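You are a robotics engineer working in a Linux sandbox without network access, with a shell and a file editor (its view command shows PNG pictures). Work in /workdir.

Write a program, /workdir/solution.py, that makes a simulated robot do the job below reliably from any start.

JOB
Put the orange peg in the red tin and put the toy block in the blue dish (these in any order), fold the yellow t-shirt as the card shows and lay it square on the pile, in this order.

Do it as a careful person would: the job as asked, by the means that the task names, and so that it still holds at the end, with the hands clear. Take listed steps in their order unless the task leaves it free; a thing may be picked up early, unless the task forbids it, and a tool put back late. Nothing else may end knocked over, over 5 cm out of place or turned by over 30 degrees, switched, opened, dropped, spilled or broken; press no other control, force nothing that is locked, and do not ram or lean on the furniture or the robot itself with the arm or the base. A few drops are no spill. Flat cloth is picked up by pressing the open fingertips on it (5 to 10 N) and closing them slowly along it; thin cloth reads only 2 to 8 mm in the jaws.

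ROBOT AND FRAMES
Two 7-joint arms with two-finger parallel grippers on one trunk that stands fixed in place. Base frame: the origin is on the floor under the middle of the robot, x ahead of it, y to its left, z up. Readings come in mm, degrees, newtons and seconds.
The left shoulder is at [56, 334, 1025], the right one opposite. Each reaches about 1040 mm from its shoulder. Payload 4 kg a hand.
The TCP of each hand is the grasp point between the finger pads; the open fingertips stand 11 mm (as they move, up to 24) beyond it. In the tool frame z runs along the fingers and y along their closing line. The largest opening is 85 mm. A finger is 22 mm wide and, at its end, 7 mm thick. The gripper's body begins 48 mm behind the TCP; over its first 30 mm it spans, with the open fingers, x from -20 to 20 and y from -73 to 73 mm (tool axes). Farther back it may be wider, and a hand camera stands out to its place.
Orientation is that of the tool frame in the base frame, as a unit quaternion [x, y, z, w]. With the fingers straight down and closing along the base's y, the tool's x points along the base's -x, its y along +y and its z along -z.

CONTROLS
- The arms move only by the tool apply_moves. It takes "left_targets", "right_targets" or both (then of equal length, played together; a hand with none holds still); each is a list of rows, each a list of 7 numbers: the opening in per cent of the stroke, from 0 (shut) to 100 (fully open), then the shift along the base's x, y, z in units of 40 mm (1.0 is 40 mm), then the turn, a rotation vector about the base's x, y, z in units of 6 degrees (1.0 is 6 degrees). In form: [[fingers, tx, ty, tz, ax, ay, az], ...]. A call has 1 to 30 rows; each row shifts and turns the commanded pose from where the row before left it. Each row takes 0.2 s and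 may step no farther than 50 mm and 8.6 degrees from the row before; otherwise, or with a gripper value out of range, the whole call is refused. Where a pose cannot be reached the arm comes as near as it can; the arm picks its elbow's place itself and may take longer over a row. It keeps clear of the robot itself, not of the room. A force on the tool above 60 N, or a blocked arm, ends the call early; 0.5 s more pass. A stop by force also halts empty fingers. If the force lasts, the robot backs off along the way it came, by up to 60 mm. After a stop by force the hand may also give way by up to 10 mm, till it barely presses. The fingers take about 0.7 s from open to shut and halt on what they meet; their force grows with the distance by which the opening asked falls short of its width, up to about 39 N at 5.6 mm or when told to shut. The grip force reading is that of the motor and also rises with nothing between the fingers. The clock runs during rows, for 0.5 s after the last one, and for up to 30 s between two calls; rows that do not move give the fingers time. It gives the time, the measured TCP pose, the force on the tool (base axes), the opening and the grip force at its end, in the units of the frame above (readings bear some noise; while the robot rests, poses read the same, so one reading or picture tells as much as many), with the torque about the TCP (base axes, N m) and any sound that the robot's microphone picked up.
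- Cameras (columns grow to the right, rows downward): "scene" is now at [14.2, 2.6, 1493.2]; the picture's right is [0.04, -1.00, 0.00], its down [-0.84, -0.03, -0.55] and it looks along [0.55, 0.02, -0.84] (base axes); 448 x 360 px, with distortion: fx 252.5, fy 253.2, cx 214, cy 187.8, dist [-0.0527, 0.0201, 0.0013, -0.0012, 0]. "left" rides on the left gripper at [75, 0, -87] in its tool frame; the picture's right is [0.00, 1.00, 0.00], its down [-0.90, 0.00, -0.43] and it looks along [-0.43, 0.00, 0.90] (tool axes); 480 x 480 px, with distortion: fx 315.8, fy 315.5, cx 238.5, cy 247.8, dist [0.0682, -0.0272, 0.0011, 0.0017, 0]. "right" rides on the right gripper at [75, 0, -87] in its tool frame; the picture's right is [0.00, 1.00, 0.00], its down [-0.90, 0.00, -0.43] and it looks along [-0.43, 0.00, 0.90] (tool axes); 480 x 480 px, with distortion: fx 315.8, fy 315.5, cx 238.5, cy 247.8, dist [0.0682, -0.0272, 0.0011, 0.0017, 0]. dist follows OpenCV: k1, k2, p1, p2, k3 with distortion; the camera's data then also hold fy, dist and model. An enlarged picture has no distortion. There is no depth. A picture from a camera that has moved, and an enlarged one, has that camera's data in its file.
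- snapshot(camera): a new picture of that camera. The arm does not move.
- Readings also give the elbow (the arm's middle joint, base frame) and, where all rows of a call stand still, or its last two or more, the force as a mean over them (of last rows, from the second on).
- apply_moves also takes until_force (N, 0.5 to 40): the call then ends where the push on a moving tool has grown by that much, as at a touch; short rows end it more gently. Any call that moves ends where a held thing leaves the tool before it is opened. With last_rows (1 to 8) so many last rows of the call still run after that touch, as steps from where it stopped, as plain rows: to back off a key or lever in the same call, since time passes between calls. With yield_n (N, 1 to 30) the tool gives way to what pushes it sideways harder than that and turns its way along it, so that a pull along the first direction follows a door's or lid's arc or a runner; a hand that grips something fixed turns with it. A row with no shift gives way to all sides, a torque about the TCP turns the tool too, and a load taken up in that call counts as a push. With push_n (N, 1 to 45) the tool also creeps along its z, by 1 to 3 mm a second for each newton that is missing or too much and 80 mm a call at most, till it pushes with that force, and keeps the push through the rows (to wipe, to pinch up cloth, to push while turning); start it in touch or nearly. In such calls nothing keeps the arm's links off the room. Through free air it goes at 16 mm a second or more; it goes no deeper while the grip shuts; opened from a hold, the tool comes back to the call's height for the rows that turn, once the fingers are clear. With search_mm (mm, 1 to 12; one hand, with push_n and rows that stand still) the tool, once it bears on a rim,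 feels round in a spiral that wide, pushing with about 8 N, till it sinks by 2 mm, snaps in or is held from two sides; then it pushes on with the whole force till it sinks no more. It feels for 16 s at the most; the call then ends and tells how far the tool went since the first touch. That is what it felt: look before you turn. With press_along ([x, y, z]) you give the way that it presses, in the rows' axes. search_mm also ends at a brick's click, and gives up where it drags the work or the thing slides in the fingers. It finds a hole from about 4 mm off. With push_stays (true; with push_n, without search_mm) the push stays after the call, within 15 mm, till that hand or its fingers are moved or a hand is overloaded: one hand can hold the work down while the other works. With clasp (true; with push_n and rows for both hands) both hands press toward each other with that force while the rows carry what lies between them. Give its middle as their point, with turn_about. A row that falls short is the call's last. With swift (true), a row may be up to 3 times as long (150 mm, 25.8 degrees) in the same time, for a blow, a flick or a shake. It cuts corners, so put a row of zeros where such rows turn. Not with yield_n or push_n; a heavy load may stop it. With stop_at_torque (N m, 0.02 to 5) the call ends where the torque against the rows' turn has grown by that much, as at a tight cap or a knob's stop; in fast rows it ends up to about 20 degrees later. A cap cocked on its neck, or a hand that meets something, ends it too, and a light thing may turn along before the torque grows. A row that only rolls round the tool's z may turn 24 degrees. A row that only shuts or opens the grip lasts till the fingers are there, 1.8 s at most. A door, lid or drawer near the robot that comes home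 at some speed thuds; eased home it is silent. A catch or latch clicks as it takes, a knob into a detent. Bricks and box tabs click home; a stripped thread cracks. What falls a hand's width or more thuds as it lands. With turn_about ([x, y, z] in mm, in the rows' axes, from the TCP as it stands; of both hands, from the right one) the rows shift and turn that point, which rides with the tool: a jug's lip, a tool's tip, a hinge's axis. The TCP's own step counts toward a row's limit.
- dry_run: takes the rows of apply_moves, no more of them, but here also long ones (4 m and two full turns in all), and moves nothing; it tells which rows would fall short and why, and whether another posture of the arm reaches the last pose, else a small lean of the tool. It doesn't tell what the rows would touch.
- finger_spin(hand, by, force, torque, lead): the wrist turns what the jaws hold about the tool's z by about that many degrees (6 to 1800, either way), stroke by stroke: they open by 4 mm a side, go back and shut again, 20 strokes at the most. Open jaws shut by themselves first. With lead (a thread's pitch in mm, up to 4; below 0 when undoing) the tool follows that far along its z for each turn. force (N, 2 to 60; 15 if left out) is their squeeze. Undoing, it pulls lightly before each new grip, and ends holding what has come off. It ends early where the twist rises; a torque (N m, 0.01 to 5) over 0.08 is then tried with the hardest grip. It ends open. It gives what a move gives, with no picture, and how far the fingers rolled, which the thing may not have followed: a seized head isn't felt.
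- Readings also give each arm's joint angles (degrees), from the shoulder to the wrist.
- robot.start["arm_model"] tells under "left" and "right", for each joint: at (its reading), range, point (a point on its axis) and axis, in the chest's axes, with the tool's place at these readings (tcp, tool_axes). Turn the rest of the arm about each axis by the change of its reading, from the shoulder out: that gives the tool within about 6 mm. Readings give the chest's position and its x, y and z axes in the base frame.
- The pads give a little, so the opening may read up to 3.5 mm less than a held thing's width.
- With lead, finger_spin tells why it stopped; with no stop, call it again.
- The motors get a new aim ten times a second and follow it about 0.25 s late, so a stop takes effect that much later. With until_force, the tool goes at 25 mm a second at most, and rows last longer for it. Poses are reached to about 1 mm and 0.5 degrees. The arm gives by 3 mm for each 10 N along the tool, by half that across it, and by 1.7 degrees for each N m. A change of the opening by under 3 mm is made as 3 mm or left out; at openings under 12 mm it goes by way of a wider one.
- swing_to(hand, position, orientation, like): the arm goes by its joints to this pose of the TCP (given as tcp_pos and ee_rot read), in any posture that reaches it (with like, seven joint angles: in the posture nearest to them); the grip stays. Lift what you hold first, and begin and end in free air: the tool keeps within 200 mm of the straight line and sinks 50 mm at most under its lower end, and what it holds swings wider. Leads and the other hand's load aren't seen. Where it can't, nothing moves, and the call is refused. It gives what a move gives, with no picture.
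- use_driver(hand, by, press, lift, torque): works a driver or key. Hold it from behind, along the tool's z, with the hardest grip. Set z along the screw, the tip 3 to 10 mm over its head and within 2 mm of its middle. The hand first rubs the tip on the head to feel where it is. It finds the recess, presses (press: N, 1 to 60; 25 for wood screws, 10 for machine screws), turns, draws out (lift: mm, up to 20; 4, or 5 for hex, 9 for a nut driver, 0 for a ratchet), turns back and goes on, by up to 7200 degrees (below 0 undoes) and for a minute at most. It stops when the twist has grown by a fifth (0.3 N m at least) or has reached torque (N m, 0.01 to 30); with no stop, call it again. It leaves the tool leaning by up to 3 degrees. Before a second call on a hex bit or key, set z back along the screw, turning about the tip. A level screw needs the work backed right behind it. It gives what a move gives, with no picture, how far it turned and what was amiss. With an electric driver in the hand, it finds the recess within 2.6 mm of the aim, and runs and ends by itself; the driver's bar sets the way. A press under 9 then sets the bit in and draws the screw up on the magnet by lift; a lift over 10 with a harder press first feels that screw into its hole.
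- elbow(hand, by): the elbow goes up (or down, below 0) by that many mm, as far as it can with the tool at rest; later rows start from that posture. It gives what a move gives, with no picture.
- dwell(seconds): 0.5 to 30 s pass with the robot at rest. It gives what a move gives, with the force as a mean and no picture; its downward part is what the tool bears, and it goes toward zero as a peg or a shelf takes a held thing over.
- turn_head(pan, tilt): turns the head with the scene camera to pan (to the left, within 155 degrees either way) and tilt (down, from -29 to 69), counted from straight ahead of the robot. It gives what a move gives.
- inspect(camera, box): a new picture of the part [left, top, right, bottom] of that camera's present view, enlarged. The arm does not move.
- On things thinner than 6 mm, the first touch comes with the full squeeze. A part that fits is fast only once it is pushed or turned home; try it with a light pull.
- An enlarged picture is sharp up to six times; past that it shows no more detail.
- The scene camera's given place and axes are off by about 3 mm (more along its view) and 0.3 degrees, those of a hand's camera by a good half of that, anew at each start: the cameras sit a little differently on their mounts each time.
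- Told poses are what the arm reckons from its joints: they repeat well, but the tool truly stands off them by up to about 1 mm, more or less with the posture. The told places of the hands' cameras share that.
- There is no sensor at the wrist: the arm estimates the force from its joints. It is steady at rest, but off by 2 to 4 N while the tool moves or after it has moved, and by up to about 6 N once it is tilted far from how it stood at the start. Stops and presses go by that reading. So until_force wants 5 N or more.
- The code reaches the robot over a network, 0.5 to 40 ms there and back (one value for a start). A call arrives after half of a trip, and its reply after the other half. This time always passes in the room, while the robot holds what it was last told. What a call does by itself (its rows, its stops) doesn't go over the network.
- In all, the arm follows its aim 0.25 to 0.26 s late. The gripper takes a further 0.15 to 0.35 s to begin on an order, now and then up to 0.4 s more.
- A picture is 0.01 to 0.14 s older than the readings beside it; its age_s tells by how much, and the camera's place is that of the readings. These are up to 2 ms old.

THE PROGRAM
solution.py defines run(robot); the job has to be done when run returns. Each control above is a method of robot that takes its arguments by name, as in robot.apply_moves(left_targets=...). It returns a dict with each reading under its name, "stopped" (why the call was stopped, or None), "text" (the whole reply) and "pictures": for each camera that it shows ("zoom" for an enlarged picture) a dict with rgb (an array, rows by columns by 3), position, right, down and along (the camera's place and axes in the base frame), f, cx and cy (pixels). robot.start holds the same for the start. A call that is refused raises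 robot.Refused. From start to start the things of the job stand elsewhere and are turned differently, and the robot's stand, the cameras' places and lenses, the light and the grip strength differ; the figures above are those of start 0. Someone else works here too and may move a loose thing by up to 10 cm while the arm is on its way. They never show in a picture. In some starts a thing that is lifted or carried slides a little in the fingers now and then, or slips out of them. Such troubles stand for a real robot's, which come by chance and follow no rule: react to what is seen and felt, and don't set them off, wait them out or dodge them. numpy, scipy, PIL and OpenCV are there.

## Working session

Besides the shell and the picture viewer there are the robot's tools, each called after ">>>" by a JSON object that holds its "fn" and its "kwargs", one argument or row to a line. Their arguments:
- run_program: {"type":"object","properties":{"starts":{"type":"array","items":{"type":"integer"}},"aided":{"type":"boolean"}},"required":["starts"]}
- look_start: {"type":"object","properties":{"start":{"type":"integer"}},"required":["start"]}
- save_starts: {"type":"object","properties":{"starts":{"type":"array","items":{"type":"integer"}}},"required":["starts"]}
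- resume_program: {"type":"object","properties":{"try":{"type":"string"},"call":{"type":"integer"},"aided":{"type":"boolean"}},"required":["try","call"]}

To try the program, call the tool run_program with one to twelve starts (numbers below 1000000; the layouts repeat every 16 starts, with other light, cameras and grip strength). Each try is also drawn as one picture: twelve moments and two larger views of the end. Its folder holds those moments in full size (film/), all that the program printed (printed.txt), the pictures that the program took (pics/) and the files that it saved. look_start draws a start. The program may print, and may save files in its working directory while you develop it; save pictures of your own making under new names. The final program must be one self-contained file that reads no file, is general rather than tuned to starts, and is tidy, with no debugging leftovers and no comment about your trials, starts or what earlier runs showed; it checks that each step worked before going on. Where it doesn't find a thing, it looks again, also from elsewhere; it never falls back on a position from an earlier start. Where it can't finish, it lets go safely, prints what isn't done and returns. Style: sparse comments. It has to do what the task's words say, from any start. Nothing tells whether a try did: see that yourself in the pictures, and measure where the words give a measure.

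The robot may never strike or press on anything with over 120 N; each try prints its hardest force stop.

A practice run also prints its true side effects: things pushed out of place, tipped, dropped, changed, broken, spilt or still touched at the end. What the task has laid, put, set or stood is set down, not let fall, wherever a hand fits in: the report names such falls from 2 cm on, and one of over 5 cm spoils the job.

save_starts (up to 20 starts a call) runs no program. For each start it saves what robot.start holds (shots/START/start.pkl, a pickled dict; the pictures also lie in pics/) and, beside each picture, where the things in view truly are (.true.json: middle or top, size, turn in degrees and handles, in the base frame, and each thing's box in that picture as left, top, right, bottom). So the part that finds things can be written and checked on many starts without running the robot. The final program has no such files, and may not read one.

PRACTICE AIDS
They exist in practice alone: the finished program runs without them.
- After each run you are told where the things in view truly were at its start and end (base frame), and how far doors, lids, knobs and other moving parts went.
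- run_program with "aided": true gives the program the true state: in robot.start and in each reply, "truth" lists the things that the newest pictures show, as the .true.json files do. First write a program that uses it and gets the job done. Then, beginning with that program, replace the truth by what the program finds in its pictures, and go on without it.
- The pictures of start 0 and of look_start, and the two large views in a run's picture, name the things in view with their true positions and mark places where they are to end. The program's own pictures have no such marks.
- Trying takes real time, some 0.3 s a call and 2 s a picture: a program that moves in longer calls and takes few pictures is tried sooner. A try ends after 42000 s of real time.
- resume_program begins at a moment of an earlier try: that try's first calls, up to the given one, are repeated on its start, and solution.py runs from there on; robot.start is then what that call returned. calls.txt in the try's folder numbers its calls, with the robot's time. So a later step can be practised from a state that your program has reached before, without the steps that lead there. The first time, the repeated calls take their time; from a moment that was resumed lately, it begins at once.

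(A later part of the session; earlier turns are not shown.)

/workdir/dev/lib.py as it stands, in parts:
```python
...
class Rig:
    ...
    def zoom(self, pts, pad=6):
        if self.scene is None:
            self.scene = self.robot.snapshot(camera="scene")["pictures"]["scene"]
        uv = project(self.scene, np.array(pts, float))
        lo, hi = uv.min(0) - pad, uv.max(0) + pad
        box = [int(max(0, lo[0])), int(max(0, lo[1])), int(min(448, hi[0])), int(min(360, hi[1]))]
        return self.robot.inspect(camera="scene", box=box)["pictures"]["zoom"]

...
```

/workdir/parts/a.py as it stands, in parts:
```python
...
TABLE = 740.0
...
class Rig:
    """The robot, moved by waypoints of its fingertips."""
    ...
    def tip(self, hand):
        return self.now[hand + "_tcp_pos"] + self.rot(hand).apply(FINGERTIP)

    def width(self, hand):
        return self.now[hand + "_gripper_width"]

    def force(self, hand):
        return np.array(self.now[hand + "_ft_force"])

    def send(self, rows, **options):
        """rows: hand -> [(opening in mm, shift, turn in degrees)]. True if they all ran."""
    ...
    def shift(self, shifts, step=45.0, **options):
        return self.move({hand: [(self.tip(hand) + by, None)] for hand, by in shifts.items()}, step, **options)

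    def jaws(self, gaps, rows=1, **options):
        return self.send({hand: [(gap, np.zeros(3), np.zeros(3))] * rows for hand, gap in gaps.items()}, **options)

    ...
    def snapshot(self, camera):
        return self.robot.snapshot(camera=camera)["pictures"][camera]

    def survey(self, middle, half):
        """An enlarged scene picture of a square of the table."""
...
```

```bash
cd /workdir; cat parts/d.py
```

```text
# Handling cloth

@dataclass
class Pinch:
    """A hold on the cloth's edge: the jaws close along `out`, which points off the cloth."""
    edge: np.ndarray
    out: np.ndarray
    facing: np.ndarray
    lean: float
    depth: float
    tilt: float = 0.0
    thickness: float = 3.0

    def rot(self):
        return attitude(self.facing, self.lean, self.tilt, -self.out)

    def spot(self):
        """The place that the fingers hold."""
        return level(self.edge - self.depth * self.out, TABLE + 1)

    def nib(self):
        """From the middle of the fingertips to their lowest part."""
        return self.rot().apply([-11 * min(1, self.lean / 20), 0, 0])

    def pose(self, spot):
        return spot - self.nib(), self.rot()

    def reaching(self, hand, *spots):
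        """The same hold, leaning as far as the arm needs to get to these spots."""
        return replace(self, lean=max(least_lean(hand, spot + 8 * self.facing, self.facing, self.lean, self.tilt,
                                                 -self.out) for spot in spots))

    def mirrored(self, line, normal, **changes):
        """The same hold once the cloth is folded along a line."""
        def mirror(v):
            return v - 2 * (v @ normal) * normal
        return replace(self, edge=line + mirror(self.edge - line), out=mirror(self.out), facing=mirror(self.facing),
                       **changes)


def sideways(out, toward):
    return across(out) * np.sign(across(out) @ toward)


def press(rig, hands, newtons):
    """The push to ask for, allowing for what the force reads in free air."""
    return {"push_n": newtons + float(np.clip(np.mean([rig.force(hand)[2] for hand in hands]), -1, 3)),
            "press_along": [0, 0, -1]}


def holding(rig, *hands):
    return all(rig.width(hand) > 1.1 for hand in hands)


def pinch(rig, pinches, aim, newtons):
    gaps = {hand: p.depth + 9 for hand, p in pinches.items()}

    def above(hand, height):
        p = pinches[hand]
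        return p.pose(p.spot() + p.out * gaps[hand] / 2 + Z * (p.thickness + height))

    rig.jaws(gaps)
    rig.travel({hand: above(hand, 40) for hand in pinches}, TABLE + 50)
    if aim:
        plans = [(p, Plan(rig.snapshot(hand), p.edge, 90, TABLE + p.thickness)) for hand, p in pinches.items()]
        offsets = [edge_offset(plan, plan.shirt(), p.edge + 8 * p.facing, p.out) for p, plan in plans]
        note(rig, f"offset {offsets}")
        if None in offsets or max(np.abs(offsets)) > 22:
            return False
        error = np.linalg.pinv([p.out for p in pinches.values()]) @ offsets
        for p in pinches.values():
            p.edge = p.edge + error
    rig.go({hand: [above(hand, 18), above(hand, 2)] for hand in pinches}, 16)
    push = press(rig, pinches, newtons)
    rig.jaws(gaps, 4, **push)
    note(rig, "down")
    # The inner finger stays where it is, so that the shirt isn't dragged.
    rig.send({hand: [(gaps[hand] * k / 5, -p.out * gaps[hand] / 10, np.zeros(3)) for k in range(4, -1, -1)]
              + [(0, np.zeros(3), np.zeros(3))] * 2 for hand, p in pinches.items()}, **push)
    note(rig, "shut")
    rig.shift({hand: Z * 10 for hand in pinches})
    return True


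def take(rig, pinches, aim=True, newtons=7):
    """Pinch the cloth's edge with each hand, and again with one that comes up empty."""
    rig.travel({hand: p.pose(p.spot() + Z * 90 - 40 * level(p.rot().apply(Z))) for hand, p in pinches.items()},
               TABLE + 100)
    empty = pinches
    for _ in range(4):
        if not pinch(rig, empty, aim, newtons):
            break
        empty = {hand: p for hand, p in pinches.items() if not holding(rig, hand)}
        if not empty:
            return True
        note(rig, "MISS")
        for p in empty.values():
            p.depth += 4
    note(rig, "NOT TAKEN")
    let_go(rig, {hand: p.out for hand, p in pinches.items()}, 20)
    return False


def carry(rig, poses, step=25.0):
    """Follow a list of hand -> pose; False if the cloth got away."""
    paths = {hand: [pose[hand] for pose in poses] for hand in poses[0]}
    try:
        rig.go(paths, step)
    except Trouble:
        if holding(rig, *paths):
            raise
    return holding(rig, *paths)


def let_go(rig, ways, sweep):
    """Open a little and brush the cloth's edge flat, each hand along its way."""
    rig.jaws({hand: min(rig.width(hand) + 11, 85) for hand in ways})
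    rig.move({hand: [(rig.tip(hand) + way * sweep, None),
                     (within_reach(hand, rig.tip(hand) + way * (sweep + 8) + Z * 50, rig.rot(hand)), None)]
              for hand, way in ways.items()}, 18)


def arch(rig, pinches, ends, height, bow=0.9):
    """Poses that carry the pinched edges over a fold, to where `ends` have them."""
    poses = [{} for _ in range(9)]
    for hand, p in pinches.items():
        q, rot = ends[hand], rig.rot(hand)
        start = level(rig.tip(hand) + p.nib(), TABLE)
        way, spin = q.spot() - start, (q.rot() * rot.inv()).as_rotvec()
        for pose, k in zip(poses, np.linspace(0.2, 1, 9)):
            rise = bow * np.linalg.norm(way) / 2 * np.sin(np.pi * k) + k * height
            tip = start + way * (1 - np.cos(np.pi * k)) / 2 + Z * rise - p.nib() - k * (q.nib() - p.nib())
            now = Rotation.from_rotvec(spin * k) * rot
            pose[hand] = within_reach(hand, tip, now), now
    return poses


# The t-shirt

def scene_plan(rig, middle, z=CLOTH):
    rig.park()
    return Plan(rig.survey(middle, 270), middle, 330, z)


def plan_from_above(rig, middle, z, height=310):
    rig.park("left")
    return Plan(look_down(rig, "right", middle, 100, height, Y), middle, 280, z)


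def outline_from_above(rig, middle, z):
    """The box round the shirt, and its points."""
    for height in (310, 400):
        plan = plan_from_above(rig, middle, z, height)
        cloth = plan.points(plan.shirt())
        if len(cloth) > 10000:
            return box_round(cloth).along(X), cloth
    raise Trouble("the t-shirt was lost from sight")


def spread_shirt(rig, middle):
    """The pose of the shirt, which has to lie open."""
    for _ in range(2):
        shirt = fit_shirt(scene_plan(rig, middle))
        note(rig, f"shirt {shirt}")
        if shirt and shirt.match > 0.82:
            return shirt
        middle = outline_from_above(rig, middle, CLOTH)[0].middle
    raise Trouble("the t-shirt does not lie open")


def turn_face_down(rig, shirt, lane, edge):
    """Hang the shirt by its sleeves and lay it back toward the robot, the collar just over the table's edge."""
    pinches = {}
    for hand, side in SIDE.items():
        inward = unit(shirt.at(SHOULDER, side) - shirt.at(CUFF_TOP, side))
        p = Pinch(shirt.at(SHOULDER, side) - K["flip_at"] * inward, sideways(inward, shirt.axis), inward, K["flip_lean"], K["flip_c"], K["flip_tilt"])
        pinches[hand] = p.reaching(hand, p.spot() + 20 * p.out + Z * 40)
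    if not take(rig, pinches):
        return
    spots = [rig.tip(hand) + p.nib() for hand, p in pinches.items()]
    half = np.linalg.norm(spots[0] - spots[1]) / 2
    drop = np.mean([(spot - p.edge) @ shirt.axis for spot, p in zip(spots, pinches.values())]) + K["flip_u"]
    near = edge + K["flip_collar"] + COLLAR[0] - drop
    far = near + drop + K["flip_far"]

    def both(x, height, lean=K["flip_roll"], tilt=0, wider=K["flip_w0"]):
        while True:
            rots = {hand: attitude(-side * Y, lean, tilt) for hand, side in SIDE.items()}
            poses = {hand: ([x, lane + side * (half + wider), TABLE + height] + rots[hand].apply([10, 0, 0]), rots[hand])
                     for hand, side in SIDE.items()}
            if tilt > 60 or max(stretch(hand, *poses[hand]) for hand in SIDE) < 708:
                return poses
            tilt += 1

    r, e, w = K["flip_roll"], K["flip_roll2"], K["flip_w"]
    if carry(rig, [{hand: (rig.tip(hand) - 15 * X + 55 * Z, None) for hand in SIDE}, both(min(far - 105, 680), 235),
                   both(far - 40, drop + 30), both(far, drop + 30)], 35):
        rig.now = rig.robot.dwell(seconds=1.5)
        # The hem is dragged along a little, which spreads its corners.
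        carry(rig, [both(far - 10, drop), both(far - 70, drop - 25), both(far - 130, drop - 60),
                    both(far - 205, drop - 130, (2 * r + e) / 3), both(near + 65, 66, (r + 2 * e) / 3, wider=w),
                    both(near + 15, 18, e, K["flip_pitch"] / 4, w), both(near, 8, e, K["flip_pitch"], w)], 49)
    note(rig, "low")
    let_go(rig, {hand: heading(180 - side * K["flip_out"]) for hand, side in SIDE.items()}, K["flip_sweep"])
    rig.shift({hand: 60 * X + 60 * Z for hand in SIDE})


def beside(plan, shirt, side):
    """The cloth's points in the shirt's own measures: from the hem, and out to one side."""
    return (plan.points(plan.shirt()) - shirt.hem) @ np.stack([shirt.axis, shirt.out(side)], 1)


def cuff_pinch(shirt, side, own):
    """A pinch near the tip of a sleeve that lies beside the shirt."""
    own = own[own[:, 0] > 170]
    tip, low = (own[np.argmax(own @ way)] for way in ((0.28, 0.96), (-0.5, 0.87)))
    way = unit(CUFF_LOW - CUFF_TOP + 2 * (low - tip))
    edge = tip + way * (K["cuff_at"] if own[:, 1].max() > CUFF_TOP[1] - 25 else 12)
    axes = np.stack([shirt.axis, shirt.out(side)])
    return Pinch(shirt.hem + edge @ axes, sideways(way @ axes, axes[1]), way @ axes, 0, K["cuff_c"])


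def fold_side(rig, shirt, side, half):
    """Fold one side in, first near the hem and then by the cuff."""
    hand, out, middle = "left" if side > 0 else "right", shirt.out(side), shirt.at((200, 0))
    line, error, flat = shirt.hem + half * out, np.zeros(3), None
    for _ in range(6):
        own = beside(scene_plan(rig, middle), shirt, side)
        flat = flat or cuff_pinch(shirt, side, own)
        seam = own[np.abs(own[:, 0] - K["seam_u"]) < 8, 1].max(initial=0)
        note(rig, f"side {seam:.0f} {own[own[:, 0] > 170, 1].max():.0f}")
        if seam > half + 30:
            seen = shirt.hem + K["seam_u"] * shirt.axis + seam * out
            p = Pinch(seen, out, sideways(out, X), 0, K["seam_c"])
            q = p.mirrored(line, out, tilt=K["seam_t"])
            p.lean = max(p.reaching(hand, p.spot() + Z * 40).lean, q.reaching(hand, q.spot() + 15 * q.out + Z * 20).lean)
            if take(rig, {hand: p}):
                error = p.edge - seen
                q = p.mirrored(line + error + K["seam_l"] * out, out, tilt=K["seam_t"])
                carry(rig, arch(rig, {hand: p}, {hand: q}, K["seam_h"]))
                let_go(rig, {hand: q.out}, K["seam_s"])
        elif own[own[:, 0] > 170, 1].max(initial=0) > half + 40:
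            p = cuff_pinch(shirt, side, own)
            p.edge = p.edge + error
            if take(rig, {hand: p}):
                q = flat.mirrored(line + K["cuff_l"] * out, out, depth=p.depth, tilt=K["cuff_t"])
                q.edge = q.edge + error + K["cuff_u"] * shirt.axis
                carry(rig, arch(rig, {hand: p}, {hand: q}, K["cuff_h"] + 5 * (side < 0)))
                let_go(rig, {hand: q.out}, K["cuff_s"])
        else:
            return
    raise Trouble("a side of the t-shirt could not be folded in")


def end_pinches(box, cloth, end, band, apart, slant, **style):
    """Two pinches on one end (1 far, -1 near) of the folded shirt."""
    pinches = {}
    for hand, side in SIDE.items():
        way, aside = box.axis * end, across(box.axis) * side
        own = (cloth - box.middle) @ np.stack([way, aside], 1)
        ends = np.concatenate([half[half[:, 0] > half[:, 0].max() - band, 1]
                               for half in (own[own[:, 1] > 0], own[own[:, 1] < 0])])
        v = (ends.min() + ends.max()) / 2 + min(apart, box.width - 45) / 2
        u = own[np.abs(own[:, 1] - v + 6) < 12, 0].max()
        out = way * np.cos(np.radians(slant)) + aside * np.sin(np.radians(slant))
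        p = Pinch(box.middle + u * way + v * aside, out, sideways(out, -aside), **style)
        p.edge = p.edge + p.depth * (out @ aside) * aside
        pinches[hand] = p
    return pinches


def collar_end(rig, near, axis):
    """How far along axis the cloth begins, as the hands see it just above the collar."""
    ends = []
    for hand in SIDE:
        plan = Plan(rig.snapshot(hand), near, 90)
        along = plan.points(morph(plan.mask("shirt"), cv2.MORPH_OPEN, 2)) @ axis
        if len(along) > 1000:
            ends.append(np.sort(along)[15])
    note(rig, f"collar {ends} was {near @ axis}")
    return np.mean(ends) if ends else near @ axis


def fold_hem(rig, box, cloth, edge):
    """Draw the collar on to the table and bring the hem up to it."""
    for slant in range(K["hem_slant"], 40, 2):
        pinches = end_pinches(box, cloth, 1, 50, K["hem_apart"], slant, lean=K["hem_lean"], depth=K["hem_c"], tilt=K["hem_tilt"], thickness=6)
        if all(stretch(hand, *p.pose(p.spot() + p.out * 18 + Z * 45)) < 708 for hand, p in pinches.items()):
            break
    if not take(rig, pinches, False):
        return
    hem = np.mean([p.edge for p in pinches.values()], 0)
    collar = hem - box.axis * K["hem_len"]
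    draw = box.axis * max(0, edge + K["hem_draw"] - collar[0])
    ends = {}
    for hand, p in pinches.items():
        ends[hand] = q = p.mirrored((hem + collar + K["hem_short"] * box.axis) / 2, box.axis, tilt=K["hem_t"])
        q.edge = q.edge + draw + across(box.axis) * SIDE[hand] * K["hem_w"]
    note(rig, f"slant {slant} draw {draw[0]:.0f}")
    if (carry(rig, [{hand: (rig.tip(hand) + draw + Z * 10, turn(-Y, draw[0] / 4) * rig.rot(hand)) for hand in SIDE}], 15)
            and carry(rig, arch(rig, pinches, ends, K["hem_h"] + 14, K["hem_bow"]))):
        rest = np.clip((collar + draw) @ box.axis - collar_end(rig, collar + draw, box.axis), -20, 20)
        rig.shift({hand: -rest * box.axis - Z * 14 for hand in SIDE}, 10)
        note(rig, f"over {rest:.0f}")
    let_go(rig, {hand: q.out for hand, q in ends.items()}, K["hem_s"])


def left_behind(rig, pinches):
    """True if cloth still lies where it was pinched."""
    middle = np.mean([p.edge for p in pinches.values()], 0)
    plan = Plan(rig.survey(middle, 110), middle, 110)
    cloth = plan.points(morph(plan.mask("shirt"), cv2.MORPH_OPEN, 2))
    counts = [np.count_nonzero(Box(p.edge - 5 * p.out, p.out, 40, 40).distance(cloth) == 0) for p in pinches.values()]
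    note(rig, f"behind {counts}")
    return max(counts) > 300


def turn_on_to_pile(rig, box, cloth, pile, edge, deeper):
    """Hang the folded shirt by its shoulders and lay it on the pile, away from the robot; True once it is there."""
    depth = np.clip(2 * (box.length - 195) + 26, K["top_c"], 60) + deeper
    pinches = end_pinches(box, cloth, -1, 5, K["top_apart"], K["top_slant"], lean=K["top_lean"], depth=depth, tilt=K["top_tilt"], thickness=K["top_th"])
    for p in pinches.values():
        overhang = max(0, edge + 18 - p.edge[0])
        p.edge, p.depth = p.edge - overhang * p.out, max(30, p.depth - overhang)
    if not take(rig, pinches, False, K["top_push"]):
        return False
    grips = {hand: rig.tip(hand) + p.nib() - box.middle for hand, p in pinches.items()}
    drop = box.length / 2 - np.mean([grip @ box.axis for grip in grips.values()])
    fold, top = box.middle + box.axis * box.length / 2, pile.middle[2]
    goal = pile.middle + pile.axis * (K["lay_end"] - box.length / 2)

    def both(base, axis, forward, z, k):
        """The hands `forward` of the fold's place `base`, k of the way through their turn."""
        poses = {}
        for hand, p in pinches.items():
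            facing = heading(bearing(axis) - SIDE[hand] * (90 + K["top_slant"] * (1 - k) - K["lay_slant"] * k))
            spot = level(base + forward * axis + (grips[hand] @ across(box.axis) + SIDE[hand] * K["top_w"] * k) * across(axis), z)
            q = replace(p, facing=facing, out=sideways(facing, -axis), tilt=p.tilt * max(0, 1 - 1.5 * k))
            poses[hand] = q.reaching(hand, spot + Z * 8).pose(spot)
        return poses

    def raised(degrees):
        a = np.radians(degrees)
        return both(fold, box.axis, -drop * np.cos(a), TABLE + 5 + 0.95 * drop * np.sin(a), degrees / 180)

    if not carry(rig, [raised(15), raised(30)]) or left_behind(rig, pinches):
        rig.go({hand: [raised(15)[hand], raised(3)[hand]] for hand in SIDE}, 20)
        let_go(rig, {hand: p.out for hand, p in pinches.items()}, 30)
        note(rig, "PUT BACK")
        return False
    high = top + drop + 25
    if carry(rig, [raised(50), raised(75), both(fold, box.axis, -30, high, 0.7), both(goal, pile.axis, K["lay_touch"], high, 0.8)]):
        note(rig, "hang")
        rig.survey(pile.middle + Z * 100, 200)
        carry(rig, [both(goal, pile.axis, K["lay_touch"] + k * (drop - K["lay_touch"]),
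                         top + K["lay_h"] * k + (drop - 3) * (1 - k ** K["lay_p"]), 0.8 + 0.2 * k) for k in np.linspace(0, 1, 9)])
    note(rig, "laid")
    let_go(rig, {hand: sideways(rig.rot(hand).apply(Z), pile.axis) for hand in SIDE}, K["lay_s"])
    return True


def measure_pile(rig, pile):
    """The top of the pile, its height from two views."""
    views = [look_down(rig, "right", pile.middle + Y * y, 100, 330, X) for y in (70, -70)]
    z = TABLE + 60
    for _ in range(2):
        boxes = [find_pile(view, pile.middle, 200, z) for view in views]
        if None in boxes:
            raise Trouble("the pile was not found")
        base = views[0]["position"][1] - views[1]["position"][1]
        gap = (boxes[0].middle - boxes[1].middle)[1]
        z = views[0]["position"][2] - (views[0]["position"][2] - z) * base / (base - gap)
    # The outline is that of the top shirt's rounded edge, half way up its thickness.
    return Box(level((boxes[0].middle + boxes[1].middle) / 2, z + 12), unit(boxes[0].axis + boxes[1].axis),
               boxes[0].length + 7, boxes[0].width + 7)
```

```bash
cd /workdir; ls; ls runs 2>/dev/null | tail -3; cat dev/lg.sh; cat dev/grid.py; cat dev/load.py
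```

```text
dev
parts
pics
runs
shots
solution.py
start0
021_start7
021_start8
021_start9
#!/bin/bash
# usage: lg.sh RUN regex [width]
for r in $(ls -d /workdir/runs/$1* | sort -t t -k4 -n | awk -F'start' '{print $2" "$0}' | sort -n | cut -d' ' -f2); do echo -n "${r##*start}: "; grep -E "$2" $r/log.txt | sed -E 's/ t=[0-9.]+ rt=[0-9]+ +/ /; s/array|np.float64|np\.|Box|Shirt|middle=|length=|width=|axis=|hem=|[][()]//g; s/([0-9]\.[0-9]{2})[0-9]+/\1/g; s/ +/ /g; s/ F[-0-9]+, [-0-9]+, / F/g' | ( [ -n "$4" ] && sed 's/|.*//' || cat ) | tr '\n' ';' | cut -c1-${3:-400}; echo; done | grep -v '^$'
import sys,glob,cv2,numpy as np
# usage: grid.py RUN pattern picks cols width [crop l,t,r,b fractions]
run,pat,picks,cols,W=sys.argv[1:6]; cols=int(cols); W=int(W)
crop=[float(v) for v in sys.argv[6].split(',')] if len(sys.argv)>6 else [0,0,1,1]
ims=[]
for r in [r for k in run.split(',') for r in sorted(glob.glob(f'/workdir/runs/{k}'+('' if 'start' in k else '*')),key=lambda r:int(r.split('start')[-1]))]:
    fs=[f for f in sorted(glob.glob(r+f'/pics/*{pat}*.png')) if not f.split('/')[-1].startswith('000')]
    for i in map(int,picks.split(',')):
        im=cv2.imread(fs[i]) if -len(fs)<=i<len(fs) else np.zeros((358,448,3),np.uint8); h,w=im.shape[:2]
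        im=im[int(crop[1]*h):int(crop[3]*h),int(crop[0]*w):int(crop[2]*w)]
        im=cv2.convertScaleAbs(im,alpha=min(2,225/max(1,np.percentile(im[...,2],97))))
        im=cv2.resize(im,(W,int(W*im.shape[0]/im.shape[1])),interpolation=cv2.INTER_CUBIC)
        cv2.putText(im,r.split('start')[-1],(4,14),0,0.55,(255,0,255),2); ims.append(im)
H=max(i.shape[0] for i in ims); ims=[cv2.copyMakeBorder(i,0,H-i.shape[0],0,0,0) for i in ims]
while len(ims)%cols: ims.append(ims[0]*0)
cv2.imwrite('/tmp/a.png',np.vstack([np.hstack(ims[i:i+cols]) for i in range(0,len(ims),cols)]))
import sys,json,cv2,numpy as np,glob
sys.path.insert(0,'/workdir')
def pic(f):
    d=json.load(open(f[:-4]+'.json')); d['rgb']=cv2.imread(f)[...,::-1].copy()
    for k in ('position','right','down','along'): d[k]=np.array(d[k],float)
    return d
```

```bash
cd /workdir; sed -n '/edge/,$p' runs/021_start2/log.txt | cut -c1-230; ls runs/021_start2/pics/*.png | tail -8; ls runs/021_start2/film; tail -22 runs/021_start2/calls.txt | cut -c1-160; echo; tail -8 runs/021_start12/log.txt | cut -c1-400
```

```text
edge 392.0 lane 27.235678542076073 t=80.1 rt=74 
offset [6.5, 10.5] t=86.9 rt=79  | l [776, 191, 788] F[0, 0, 2] w43.2 | r [765, -86, 788] F[-1, 0, 3] w42.8
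down t=89.4 rt=93  | l [785, 186, 743] F[0, 1, 5] w43.2 | r [775, -91, 743] F[-1, 2, 5] w42.8
shut t=91.4 rt=127  | l [768, 176, 746] F[4, 1, 9] w3.1 | r [758, -81, 745] F[1, 0, 9] w3.7
low t=101.9 rt=290  | l [442, 163, 750] F[1, -1, 2] w3.1 | r [442, -109, 749] F[2, 3, 1] w3.1
shirt Shirt(hem=array([752.95,  40.04, 743.  ]), axis=array([-1.  , -0.03,  0.  ]), scale=array([0.95, 0.97]), match=np.float64(0.9573429649303852), face_up=np.False_) t=109.2 rt=323 
side 144 232 t=109.2 rt=324 
offset [-2.5] t=115.7 rt=329  | l [707, 173, 784] F[0, 0, 1] w36.4
down t=118.2 rt=341  | l [707, 171, 741] F[-1, 1, 7] w36.4
shut t=120.1 rt=359  | l [708, 155, 743] F[0, 2, 8] w3.7
side 83 224 t=129.9 rt=427 
offset [-3.5] t=135.5 rt=431  | l [506, 240, 783] F[0, 0, 3] w30.3
down t=138.2 rt=448  | l [506, 235, 742] F[-1, 0, 6] w30.3
shut t=140.2 rt=474  | l [501, 223, 742] F[1, 2, 8] w1.7
side 0 334 t=151.7 rt=596 
offset [None] t=156.9 rt=607  | l [360, 327, 784] F[-1, -1, 3] w29.6
NOT TAKEN t=156.9 rt=607  | l [360, 327, 784] F[-1, -1, 3] w29.6
side 0 334 t=162.2 rt=611 
offset [None] t=167.4 rt=616  | l [356, 326, 783] F[1, -1, 2] w29.6
NOT TAKEN t=167.4 rt=616  | l [356, 326, 783] F[1, -1, 2] w29.6
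side 0 334 t=172.4 rt=620 
offset [None] t=177.6 rt=624  | l [356, 326, 783] F[0, 0, 2] w29.6
NOT TAKEN t=177.6 rt=624  | l [356, 326, 783] F[0, 0, 2] w29.6
side 0 334 t=182.7 rt=628 
offset [None] t=187.9 rt=633  | l [356, 326, 783] F[1, 0, 2] w29.6
NOT TAKEN t=187.9 rt=633  | l [356, 326, 783] F[1, 0, 2] w29.6
TROUBLE a side of the t-shirt could not be folded in t=190.6 rt=635  | l [355, 353, 834] F[0, 0, 0] w40.8
runs/021_start2/pics/127_zoom.png
runs/021_start2/pics/132_left.png
runs/021_start2/pics/136_zoom.png
runs/021_start2/pics/141_left.png
runs/021_start2/pics/145_zoom.png
runs/021_start2/pics/150_left.png
runs/021_start2/pics/154_zoom.png
runs/021_start2/pics/159_left.png
00_0s.png
01_18s.png
02_30s.png
03_47s.png
04_58s.png
05_77s.png
06_89s.png
07_109s.png
08_123s.png
09_145s.png
10_165s.png
11_191s.png
114 164.9 s apply_moves
115 166.1 s apply_moves
116 167.4 s apply_moves
117 167.4 s snapshot
118 168.6 s apply_moves
119 170.1 s apply_moves
120 172.4 s apply_moves
121 172.4 s inspect
122 175.2 s apply_moves
123 176.3 s apply_moves
124 177.6 s apply_moves
125 177.7 s snapshot
126 178.8 s apply_moves
127 180.3 s apply_moves
128 182.7 s apply_moves
129 182.7 s inspect
130 185.4 s apply_moves
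131 186.5 s apply_moves
132 187.9 s apply_moves
133 187.9 s snapshot
134 189.1 s apply_moves
135 190.6 s apply_moves

low t=111.0 rt=331  | l [450, 156, 749] F[0, -3, 0] w3.5 | r [450, -120, 750] F[-1, 0, 0] w2.9
shirt Shirt(hem=array([775.09,  29.26, 743.  ]), axis=array([-1.  , -0.03,  0.  ]), scale=array([0.98, 1.  ]), match=np.float64(0.9571960247685017), face_up=np.False_) t=121.4 rt=363 
side 146 237 t=121.4 rt=364 
offset [-4.5] t=127.8 rt=369  | l [731, 165, 785] F[0, -1, 0] w36.5
down t=130.3 rt=382  | l [732, 159, 741] F[-1, 0, 7] w36.8
shut t=132.3 rt=407  | l [732, 142, 743] F[-2, 0, 5] w3.2
!! left hand out of reach, approached as far as the arm can: row 5 (row 5: joint 7 at its end (1 is at the shoulder); short by 8.0 mm and 1.0 degrees) q[[44, 85, 100, 50, 91, -90, -175]] t=134.8 rt=440  | l [732, 106, 777] F[0, -1, -1] w3.2
TROUBLE an arm could not make its move t=134.8 rt=440  | l [732, 106, 777] F[0, -1, -1] w3.2
```

```bash
cd /workdir; python3 - <<'E'
import cv2,numpy as np
ims=[cv2.imread(f'runs/021_start2/film/{n}.png') for n in ('08_123s','09_145s','10_165s')]
print(ims[0].shape)
ims=[cv2.resize(i,(520,int(520*i.shape[0]/i.shape[1]))) for i in ims]
cv2.imwrite('/tmp/a.png',np.hstack(ims))
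E
ls runs/021_start2/pics/*.png | sed -n '14,34p' | xargs -n1 basename | tr '\n' ' '; sed -n '88,112p' runs/021_start2/calls.txt | tr '\n' ';'; ls runs/021_start2
```

```text
(400, 640, 3)
039_zoom.png 040_zoom.png 042_right.png 045_right.png 048_right.png 055_right.png 058_right.png 060_right.png 069_right.png 070_right.png 072_zoom.png 073_zoom.png 078_left.png 079_right.png 095_zoom.png 096_zoom.png 101_left.png 112_zoom.png 116_left.png 127_zoom.png 132_left.png 88 123.2 s apply_moves;89 124.3 s apply_moves;90 125.9 s apply_moves;91 129.9 s apply_moves;92 129.9 s inspect;93 133.1 s apply_moves;94 134.2 s apply_moves;95 135.5 s apply_moves;96 135.5 s snapshot;97 136.9 s apply_moves;98 138.2 s apply_moves;99 140.2 s apply_moves;100 140.9 s apply_moves;101 145.2 s apply_moves;102 146.3 s apply_moves;103 147.6 s apply_moves;104 151.7 s apply_moves;105 151.7 s inspect;106 154.5 s apply_moves;107 155.6 s apply_moves;108 156.9 s apply_moves;109 156.9 s snapshot;110 158.1 s apply_moves;111 159.7 s apply_moves;112 162.2 s apply_moves;calls.txt
film
film.png
log.txt
pics
printed.txt
solution.py
```

View /tmp/a.png

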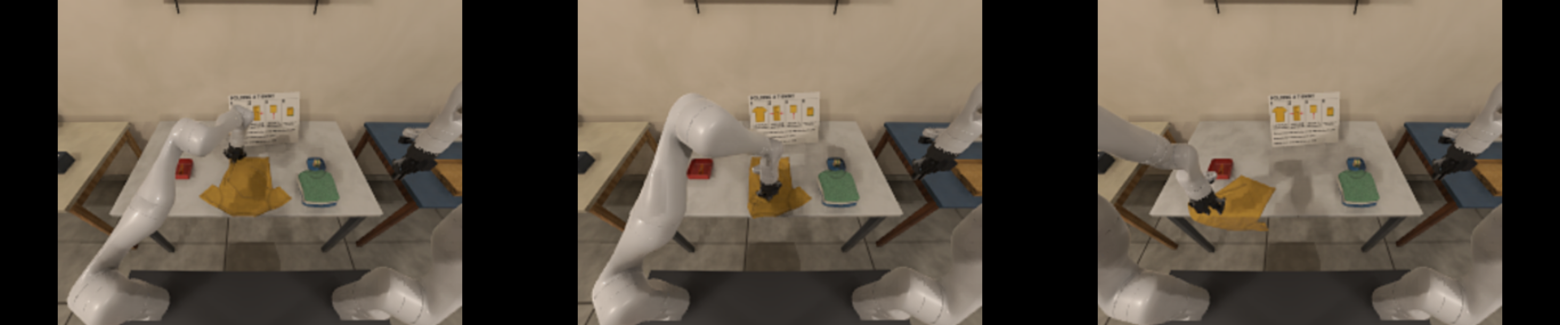

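```bash
cd /workdir; cat parts/a.py parts/b.py > solution.py; cat >> solution.py <<'E'

def run(robot):
    rig = Rig(robot)
    rig.scene = rig.snapshot("scene")
    def show(tag):
        print(tag, rig.tip("left").round(), rig.width("left"), rig.force("left"), rig.now["left_grip_force"])
        rig.snapshot("left"); rig.survey(np.array([520, 60, TABLE]), 150)
    show("start")
    rig.shift({"left": Z * 60})
    show("up")
    rig.jaws({"left": 50})
    show("open")
    rig.shift({"left": Z * 40})
    show("up2")
E
head -3 runs/021_start2/calls.txt
```

```text
1 1.1 s turn_head
2 1.1 s snapshot
3 1.9 s apply_moves
```

>>> {"fn": "resume_program", "kwargs": {
  "try": "021_start2",
  "call": 103
}}

```text
start 2: the program ran to its end; ended at 151 s after 12 calls; force stops 0; side effects: kt tee is still touched; picture: runs/022_start2/film.png
truly, at the start (base frame, mm): orange peg middle [471.0, 389.0, 748.0], turned 29.0 degrees; red tin top [655.0, 385.0, 744.0], turned -90.0 degrees; toy block middle [770.0, -219.0, 756.0], turned -109.0 degrees; blue dish top [695.0, -370.0, 744.0], turned -90.0 degrees; yellow t-shirt middle [641.0, 57.0, 742.0], its own corners (two of the hem, then the upper outer ends) [[442.0, 216.0, 742.0], [430.0, -85.0, 742.0], [732.0, -177.0, 743.0], [751.0, 283.0, 743.0]], the middle of its top edge [821.0, 50.0, 742.0], 100% lying open; red tin middle [655.0, 385.0, 760.0], turned -90.0 degrees; folded green t-shirt middle [531.0, -330.0, 791.0], turned -90.0 degrees; folded cream t-shirt middle [532.0, -325.0, 770.0], turned -89.0 degrees; folded blue t-shirt middle [527.0, -331.0, 750.0], turned -91.0 degrees; blue dish middle [695.0, -370.0, 750.0], turned -90.0 degrees
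truly, at the end (base frame, mm): orange peg middle [657.0, 383.0, 752.0], turned 6.0 degrees; red tin top [655.0, 385.0, 744.0], turned -90.0 degrees; toy block middle [697.0, -372.0, 760.0], turned -93.0 degrees; blue dish top [695.0, -370.0, 744.0], turned -90.0 degrees; yellow t-shirt middle [555.0, -5.0, 762.0], its own corners (two of the hem, then the upper outer ends) [[740.0, 25.0, 752.0], [754.0, -107.0, 752.0], [470.0, -192.0, 752.0], [451.0, 8.0, 901.0]], the middle of its top edge [384.0, 28.0, 740.0], 64% lying open; folded green t-shirt middle [531.0, -330.0, 791.0], turned -90.0 degrees; folded cream t-shirt middle [532.0, -325.0, 770.0], turned -89.0 degrees; folded blue t-shirt middle [527.0, -331.0, 750.0], turned -91.0 degrees; blue dish middle [695.0, -370.0, 750.0], turned -90.0 degrees
start [487. -14. 802.] 12.9 [ 0.5  0.5 -0.3] 0.2
up [486. -14. 862.] 12.9 [-0.3 -0.5  1.7] 0.2
open [486. -14. 862.] 49.6 [-0.3 -0.5  2. ] 0.0
up2 [486. -14. 901.] 49.6 [-0.1  0.6  0.1] 0.1
```

```bash
cd /workdir; ls runs/022_start2/pics/*.png | xargs -n1 basename | tr '\n' ' '; python3 - <<'E'
import cv2,numpy as np,glob
fs=sorted(glob.glob('runs/022_start2/pics/*left.png'))[-4:]+sorted(glob.glob('runs/022_start2/pics/*zoom.png'))[-4:]
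ims=[cv2.resize(cv2.imread(f),(380,380)) for f in fs]
cv2.imwrite('/tmp/a.png',np.vstack([np.hstack(ims[:4]),np.hstack(ims[4:])]))
E
```

```text
127_scene.png 128_left.png 129_zoom.png 131_left.png 132_zoom.png 134_left.png 135_zoom.png 137_left.png 138_zoom.png 
```

View /tmp/a.png

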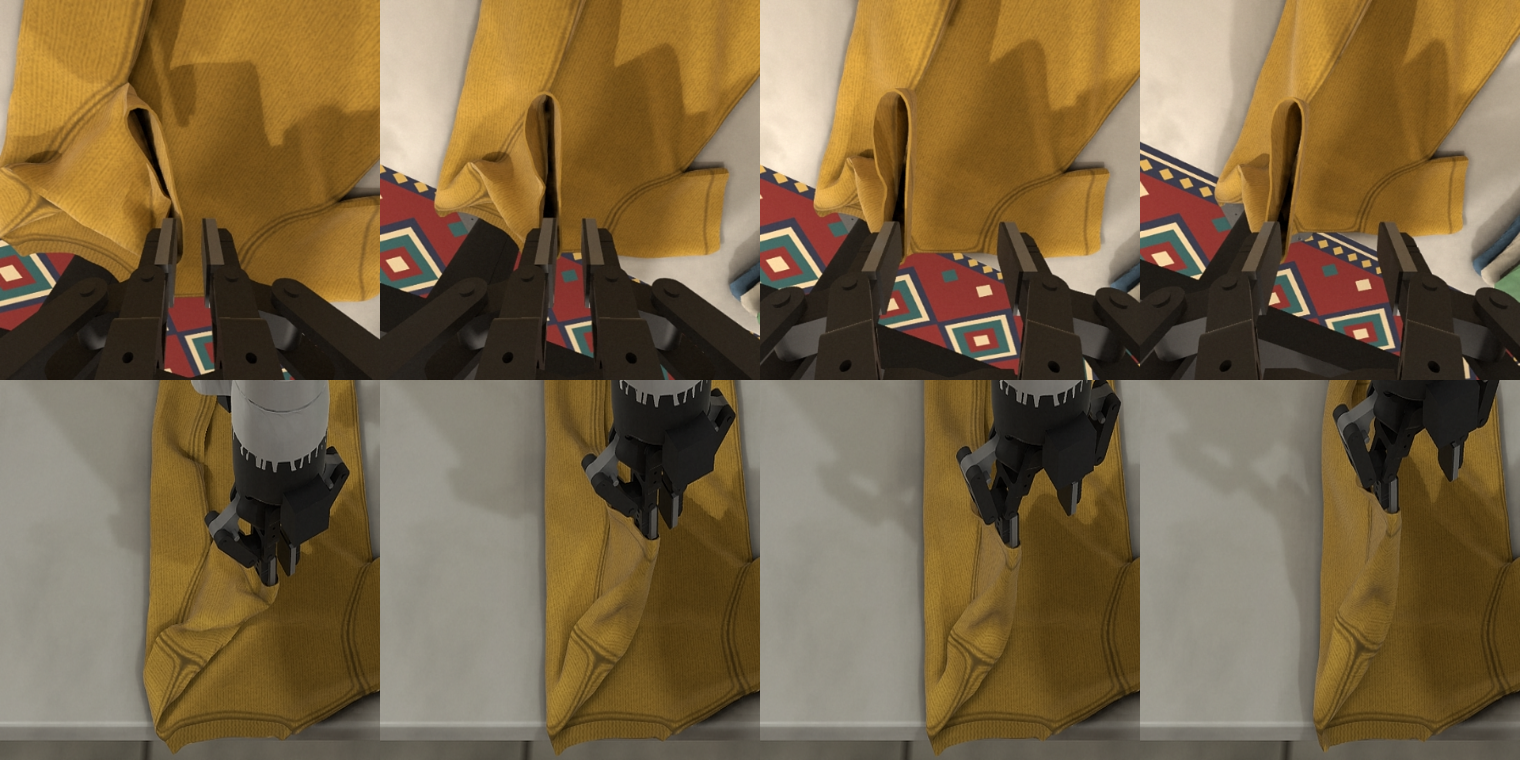

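```bash
cd /workdir; python3 - <<'E'
import glob,re,collections
h=collections.Counter(); thin=[]
for f in glob.glob('runs/0[12]*/log.txt'):
    L=open(f).read().splitlines()
    for i,l in enumerate(L):
        if l.startswith('shut'):
            ws=[float(x) for x in re.findall(r' w([0-9.]+)',l)]
            d=[float(x) for x in re.findall(r' w([0-9.]+)',L[i-1])]
            if len(ws)==1 and d and 28<d[0]<33:
                h[round(ws[0]*2)/2]+=1
                if ws[0]<2.3: thin.append((f.split('/')[1],ws[0],[x[:16] for x in L[i+1:i+2]]))
print(sorted(h.items())); print(thin)
E
cat parts/a.py parts/b.py > solution.py; cat >> solution.py <<'E'

def run(robot):
    rig = Rig(robot)
    rig.scene = rig.snapshot("scene")
    def show(tag):
        print(tag, rig.tip("left").round(), rig.width("left"), rig.force("left"))
        rig.survey(np.array([540, 60, TABLE + 40]), 170)
    rig.jaws({"left": 40})
    rig.shift({"left": Z * 60 + Y * 100})
    show("check")
    g = rig.gap["left"]; z = np.zeros(3)
    rig.send({"left": [(g, -Z * 50, z), (g, z, z), (g, Z * 70, z), (g, z, z), (g, -Z * 70, z), (g, z, z), (g, Z * 50, z)]}, swift=True)
    show("shaken")
    rig.jaws({"left": 0}); rig.jaws({"left": 85})
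    show("cycled")
    rig.shift({"left": Z * 70})
    show("up")
E
```

```text
[(1.5, 4), (2.0, 24), (2.5, 40), (3.0, 14), (3.5, 4), (4.0, 1), (4.5, 1)]
[('017_start10', 2.0, ['over t=204.0 rt=']), ('018_start145', 1.9, ['side 91 92 t=214']), ('018_start49', 2.0, ['side 93 84 t=145']), ('018_start49', 1.7, ['side 75 73 t=189']), ('018_start97', 1.9, ['side 85 89 t=190']), ('019_start9', 2.1, ['side 95 92 t=202']), ('019_start2', 1.7, ['side 83 82 t=196']), ('019_start6', 1.9, ['side 82 84 t=146']), ('019_start6', 1.6, ['side 87 86 t=189']), ('016_start161', 2.1, ['over t=136.6 rt=']), ('018_start161', 1.8, ['side 92 89 t=149']), ('017_start7', 1.9, ['over t=191.1 rt=']), ('019_start1', 2.0, ['side 86 79 t=198']), ('018_start33', 1.9, ['side 89 90 t=192']), ('017_start4', 1.9, ['over t=189.9 rt=']), ('018_start129', 1.9, ['side 87 84 t=189']), ('017_start2', 2.0, ['over t=194.1 rt=']), ('017_start12', 1.9, ['over t=203.2 rt=']), ('017_start11', 2.0, ['over t=185.9 rt=']), ('021_start2', 1.7, ['side 0 334 t=151']), ('019_start10', 2.0, ['side 97 92 t=150']), ('019_start10', 2.0, ['side 96 86 t=193']), ('019_start13', 2.0, ['side 71 74 t=176']), ('017_start8', 2.0, ['over t=168.3 rt=']), ('021_start0', 1.9, ['side 90 92 t=201']), ('017_start5', 2.0, ['over t=150.1 rt=']), ('021_start4', 1.9, ['side 85 91 t=195']), ('021_start8', 2.0, ['side 80 91 t=204'])]
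```

>>> {"fn": "resume_program", "kwargs": {
  "try": "021_start2",
  "call": 103
}}

```text
start 2: the program ran to its end; ended at 156 s after 11 calls; force stops 0; side effects: none; picture: runs/023_start2/film.png
truly, at the start (base frame, mm): orange peg middle [471.0, 389.0, 748.0], turned 29.0 degrees; red tin top [655.0, 385.0, 744.0], turned -90.0 degrees; toy block middle [770.0, -219.0, 756.0], turned -109.0 degrees; blue dish top [695.0, -370.0, 744.0], turned -90.0 degrees; yellow t-shirt middle [641.0, 57.0, 742.0], its own corners (two of the hem, then the upper outer ends) [[442.0, 216.0, 742.0], [430.0, -85.0, 742.0], [732.0, -177.0, 743.0], [751.0, 283.0, 743.0]], the middle of its top edge [821.0, 50.0, 742.0], 100% lying open; red tin middle [655.0, 385.0, 760.0], turned -90.0 degrees; folded green t-shirt middle [531.0, -330.0, 791.0], turned -90.0 degrees; folded cream t-shirt middle [532.0, -325.0, 770.0], turned -89.0 degrees; folded blue t-shirt middle [527.0, -331.0, 750.0], turned -91.0 degrees; blue dish middle [695.0, -370.0, 750.0], turned -90.0 degrees
truly, at the end (base frame, mm): orange peg middle [657.0, 383.0, 752.0], turned 6.0 degrees; red tin top [655.0, 385.0, 744.0], turned -90.0 degrees; toy block middle [697.0, -372.0, 760.0], turned -93.0 degrees; blue dish top [695.0, -370.0, 744.0], turned -90.0 degrees; yellow t-shirt middle [556.0, 15.0, 747.0], its own corners (two of the hem, then the upper outer ends) [[743.0, 56.0, 753.0], [754.0, -107.0, 752.0], [470.0, -192.0, 752.0], [446.0, 117.0, 797.0]], the middle of its top edge [384.0, 28.0, 740.0], 76% lying open; folded green t-shirt middle [531.0, -330.0, 791.0], turned -90.0 degrees; folded cream t-shirt middle [532.0, -325.0, 770.0], turned -89.0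 degrees; folded blue t-shirt middle [527.0, -331.0, 750.0], turned -91.0 degrees; red tin middle [655.0, 385.0, 760.0], turned -90.0 degrees; blue dish middle [695.0, -370.0, 750.0], turned -90.0 degrees
check [486.  86. 861.] 39.4 [ 0.5 -0.9  1.1]
shaken [486.  86. 862.] 39.4 [ 0.3 -1.4  0.5]
cycled [487.  86. 861.] 85.3 [ 0.4 -1.2  0.7]
up [487.  86. 932.] 85.3 [ 0.6 -0.2  0.5]
```

```bash
cd /workdir; python3 - <<'E'
import cv2,numpy as np,glob
fs=sorted(glob.glob('runs/023_start2/pics/*zoom.png'))[-4:]
ims=[cv2.resize(cv2.imread(f),(340,340)) for f in fs]
cv2.imwrite('/tmp/a.png',np.hstack(ims))
E
```

```text
(no output)
```

View /tmp/a.png

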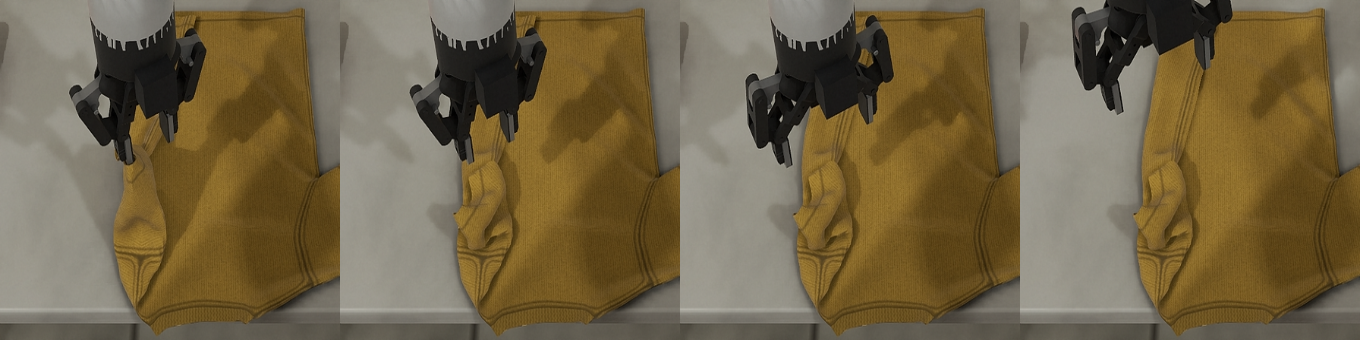

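```bash
cd /workdir; cat parts/a.py parts/b.py > solution.py; cat >> solution.py <<'E'

def run(robot):
    rig = Rig(robot)
    rig.scene = rig.snapshot("scene")
    def show(tag):
        print(tag, rig.tip("left").round(), rig.width("left"), rig.force("left"), rig.now["t"])
        rig.survey(np.array([540, 60, TABLE + 40]), 170)
    g = 40; z = np.zeros(3)
    rig.send({"left": [(g, -Z * 30, z), (g, z, z), (g, Z * 60, z), (g, z, z), (g, -Z * 60, z), (g, z, z), (g, Z * 60, z)]}, swift=True)
    show("shaken")
    rig.shift({"left": Z * 40})
    show("up")
E
```

```text
(no output)
```

>>> {"fn": "resume_program", "kwargs": {
  "try": "021_start2",
  "call": 103
}}

```text
start 2: the program ran to its end; ended at 150 s after 5 calls; force stops 0; side effects: none; picture: runs/024_start2/film.png
truly, at the start (base frame, mm): orange peg middle [471.0, 389.0, 748.0], turned 29.0 degrees; red tin top [655.0, 385.0, 744.0], turned -90.0 degrees; toy block middle [770.0, -219.0, 756.0], turned -109.0 degrees; blue dish top [695.0, -370.0, 744.0], turned -90.0 degrees; yellow t-shirt middle [641.0, 57.0, 742.0], its own corners (two of the hem, then the upper outer ends) [[442.0, 216.0, 742.0], [430.0, -85.0, 742.0], [732.0, -177.0, 743.0], [751.0, 283.0, 743.0]], the middle of its top edge [821.0, 50.0, 742.0], 100% lying open; red tin middle [655.0, 385.0, 760.0], turned -90.0 degrees; folded green t-shirt middle [531.0, -330.0, 791.0], turned -90.0 degrees; folded cream t-shirt middle [532.0, -325.0, 770.0], turned -89.0 degrees; folded blue t-shirt middle [527.0, -331.0, 750.0], turned -91.0 degrees; blue dish middle [695.0, -370.0, 750.0], turned -90.0 degrees
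truly, at the end (base frame, mm): orange peg middle [657.0, 383.0, 752.0], turned 6.0 degrees; red tin top [655.0, 385.0, 744.0], turned -90.0 degrees; toy block middle [697.0, -372.0, 760.0], turned -93.0 degrees; blue dish top [695.0, -370.0, 744.0], turned -90.0 degrees; yellow t-shirt middle [558.0, 4.0, 746.0], its own corners (two of the hem, then the upper outer ends) [[745.0, 54.0, 751.0], [754.0, -107.0, 752.0], [470.0, -192.0, 752.0], [467.0, -21.0, 773.0]], the middle of its top edge [385.0, 29.0, 740.0], 73% lying open; folded green t-shirt middle [531.0, -330.0, 791.0], turned -90.0 degrees; folded cream t-shirt middle [532.0, -325.0, 770.0], turned -89.0 degrees; folded blue t-shirt middle [527.0, -331.0, 750.0], turned -91.0 degrees; blue dish middle [695.0, -370.0, 750.0], turned -90.0 degrees
shaken [486. -14. 831.] 39.4 [0.3 0.5 0.4] 149.6
up [487. -14. 872.] 39.4 [ 0.7 -0.6  0.5] 150.3
```

```bash
cd /workdir; dev/lg.sh 021 'vessel|TROUBLE' 330 x; ls runs/021_start9/pics/*.png | xargs -n1 basename | tr '\n' ' '; python3 - <<'E'
import cv2,numpy as np,glob
fs=sorted(glob.glob('runs/021_start9/pics/*left.png'))[1:6]+['runs/021_start2/pics/%s_right.png'%n for n in ('042','055','058','060','069')]
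ims=[cv2.resize(cv2.imread(f),(300,300)) for f in fs]
cv2.imwrite('/tmp/a.png',np.vstack([np.hstack(ims[:5]),np.hstack(ims[5:])]))
E
```

```text
0: vessel 3.5 -0.5 20. ;vessel 14.05 -0.42 10. ;vessel 11.41 -0.79 10. ;
1: vessel -2.6 -0.7 20. ;vessel 8.5 -1.5 10. ;
2: vessel -1.5 0. 20. ;vessel 12.86 0.53 10. ;vessel 10.06 0.03 10. ;TROUBLE a side of the t-shirt could not be folded in ;
3: vessel -2. -0.5 20. ;vessel 11.69 0.03 10. ;
4: vessel -3. 0.5 20. ;vessel 12.36 -0. 10. ;vessel 8.47 -0.04 10. ;
5: vessel -1.5 -0.5 20. ;vessel 14.03 -1.75 10. ;vessel 12.31 -1.47 10. ;vessel 9.37 -0.43 10. ;
6: vessel -0.5 1. 20. ;vessel 14.96 -2.3 10. ;vessel 11.99 -2.6 10. ;vessel 11.95 -2.26 10. ;vessel 7. 0. 10. ;
7: vessel -1.39 0.11 20. ;vessel 11.94 0.11 10. ;
8: vessel 3.5 0.5 20. ;vessel 13.17 -1.85 10. ;vessel 11.52 -2.14 10. ;
9: vessel None ;vessel None ;vessel None ;vessel None ;vessel None ;vessel None ;vessel None ;vessel None ;TROUBLE the orange peg did not reach the floor of the red tin ;
12: vessel -1. -0.5 20. ;vessel 11.21 -0.07 10. ;TROUBLE an arm could not make its move ;
13: vessel -1.81 -0.59 20. ;vessel 9.71 -1.4 10. ;
000_left.png 000_right.png 000_scene.png 002_scene.png 009_zoom.png 010_zoom.png 011_zoom.png 013_left.png 016_left.png 020_left.png 027_left.png 030_left.png 032_left.png 034_left.png 037_left.png 040_zoom.png 041_zoom.png 044_left.png 046_left.png 049_left.png 057_left.png 059_left.png 061_left.png 064_left.png 066_left.png 068_left.png 071_left.png 073_left.png 075_left.png 078_left.png 
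```

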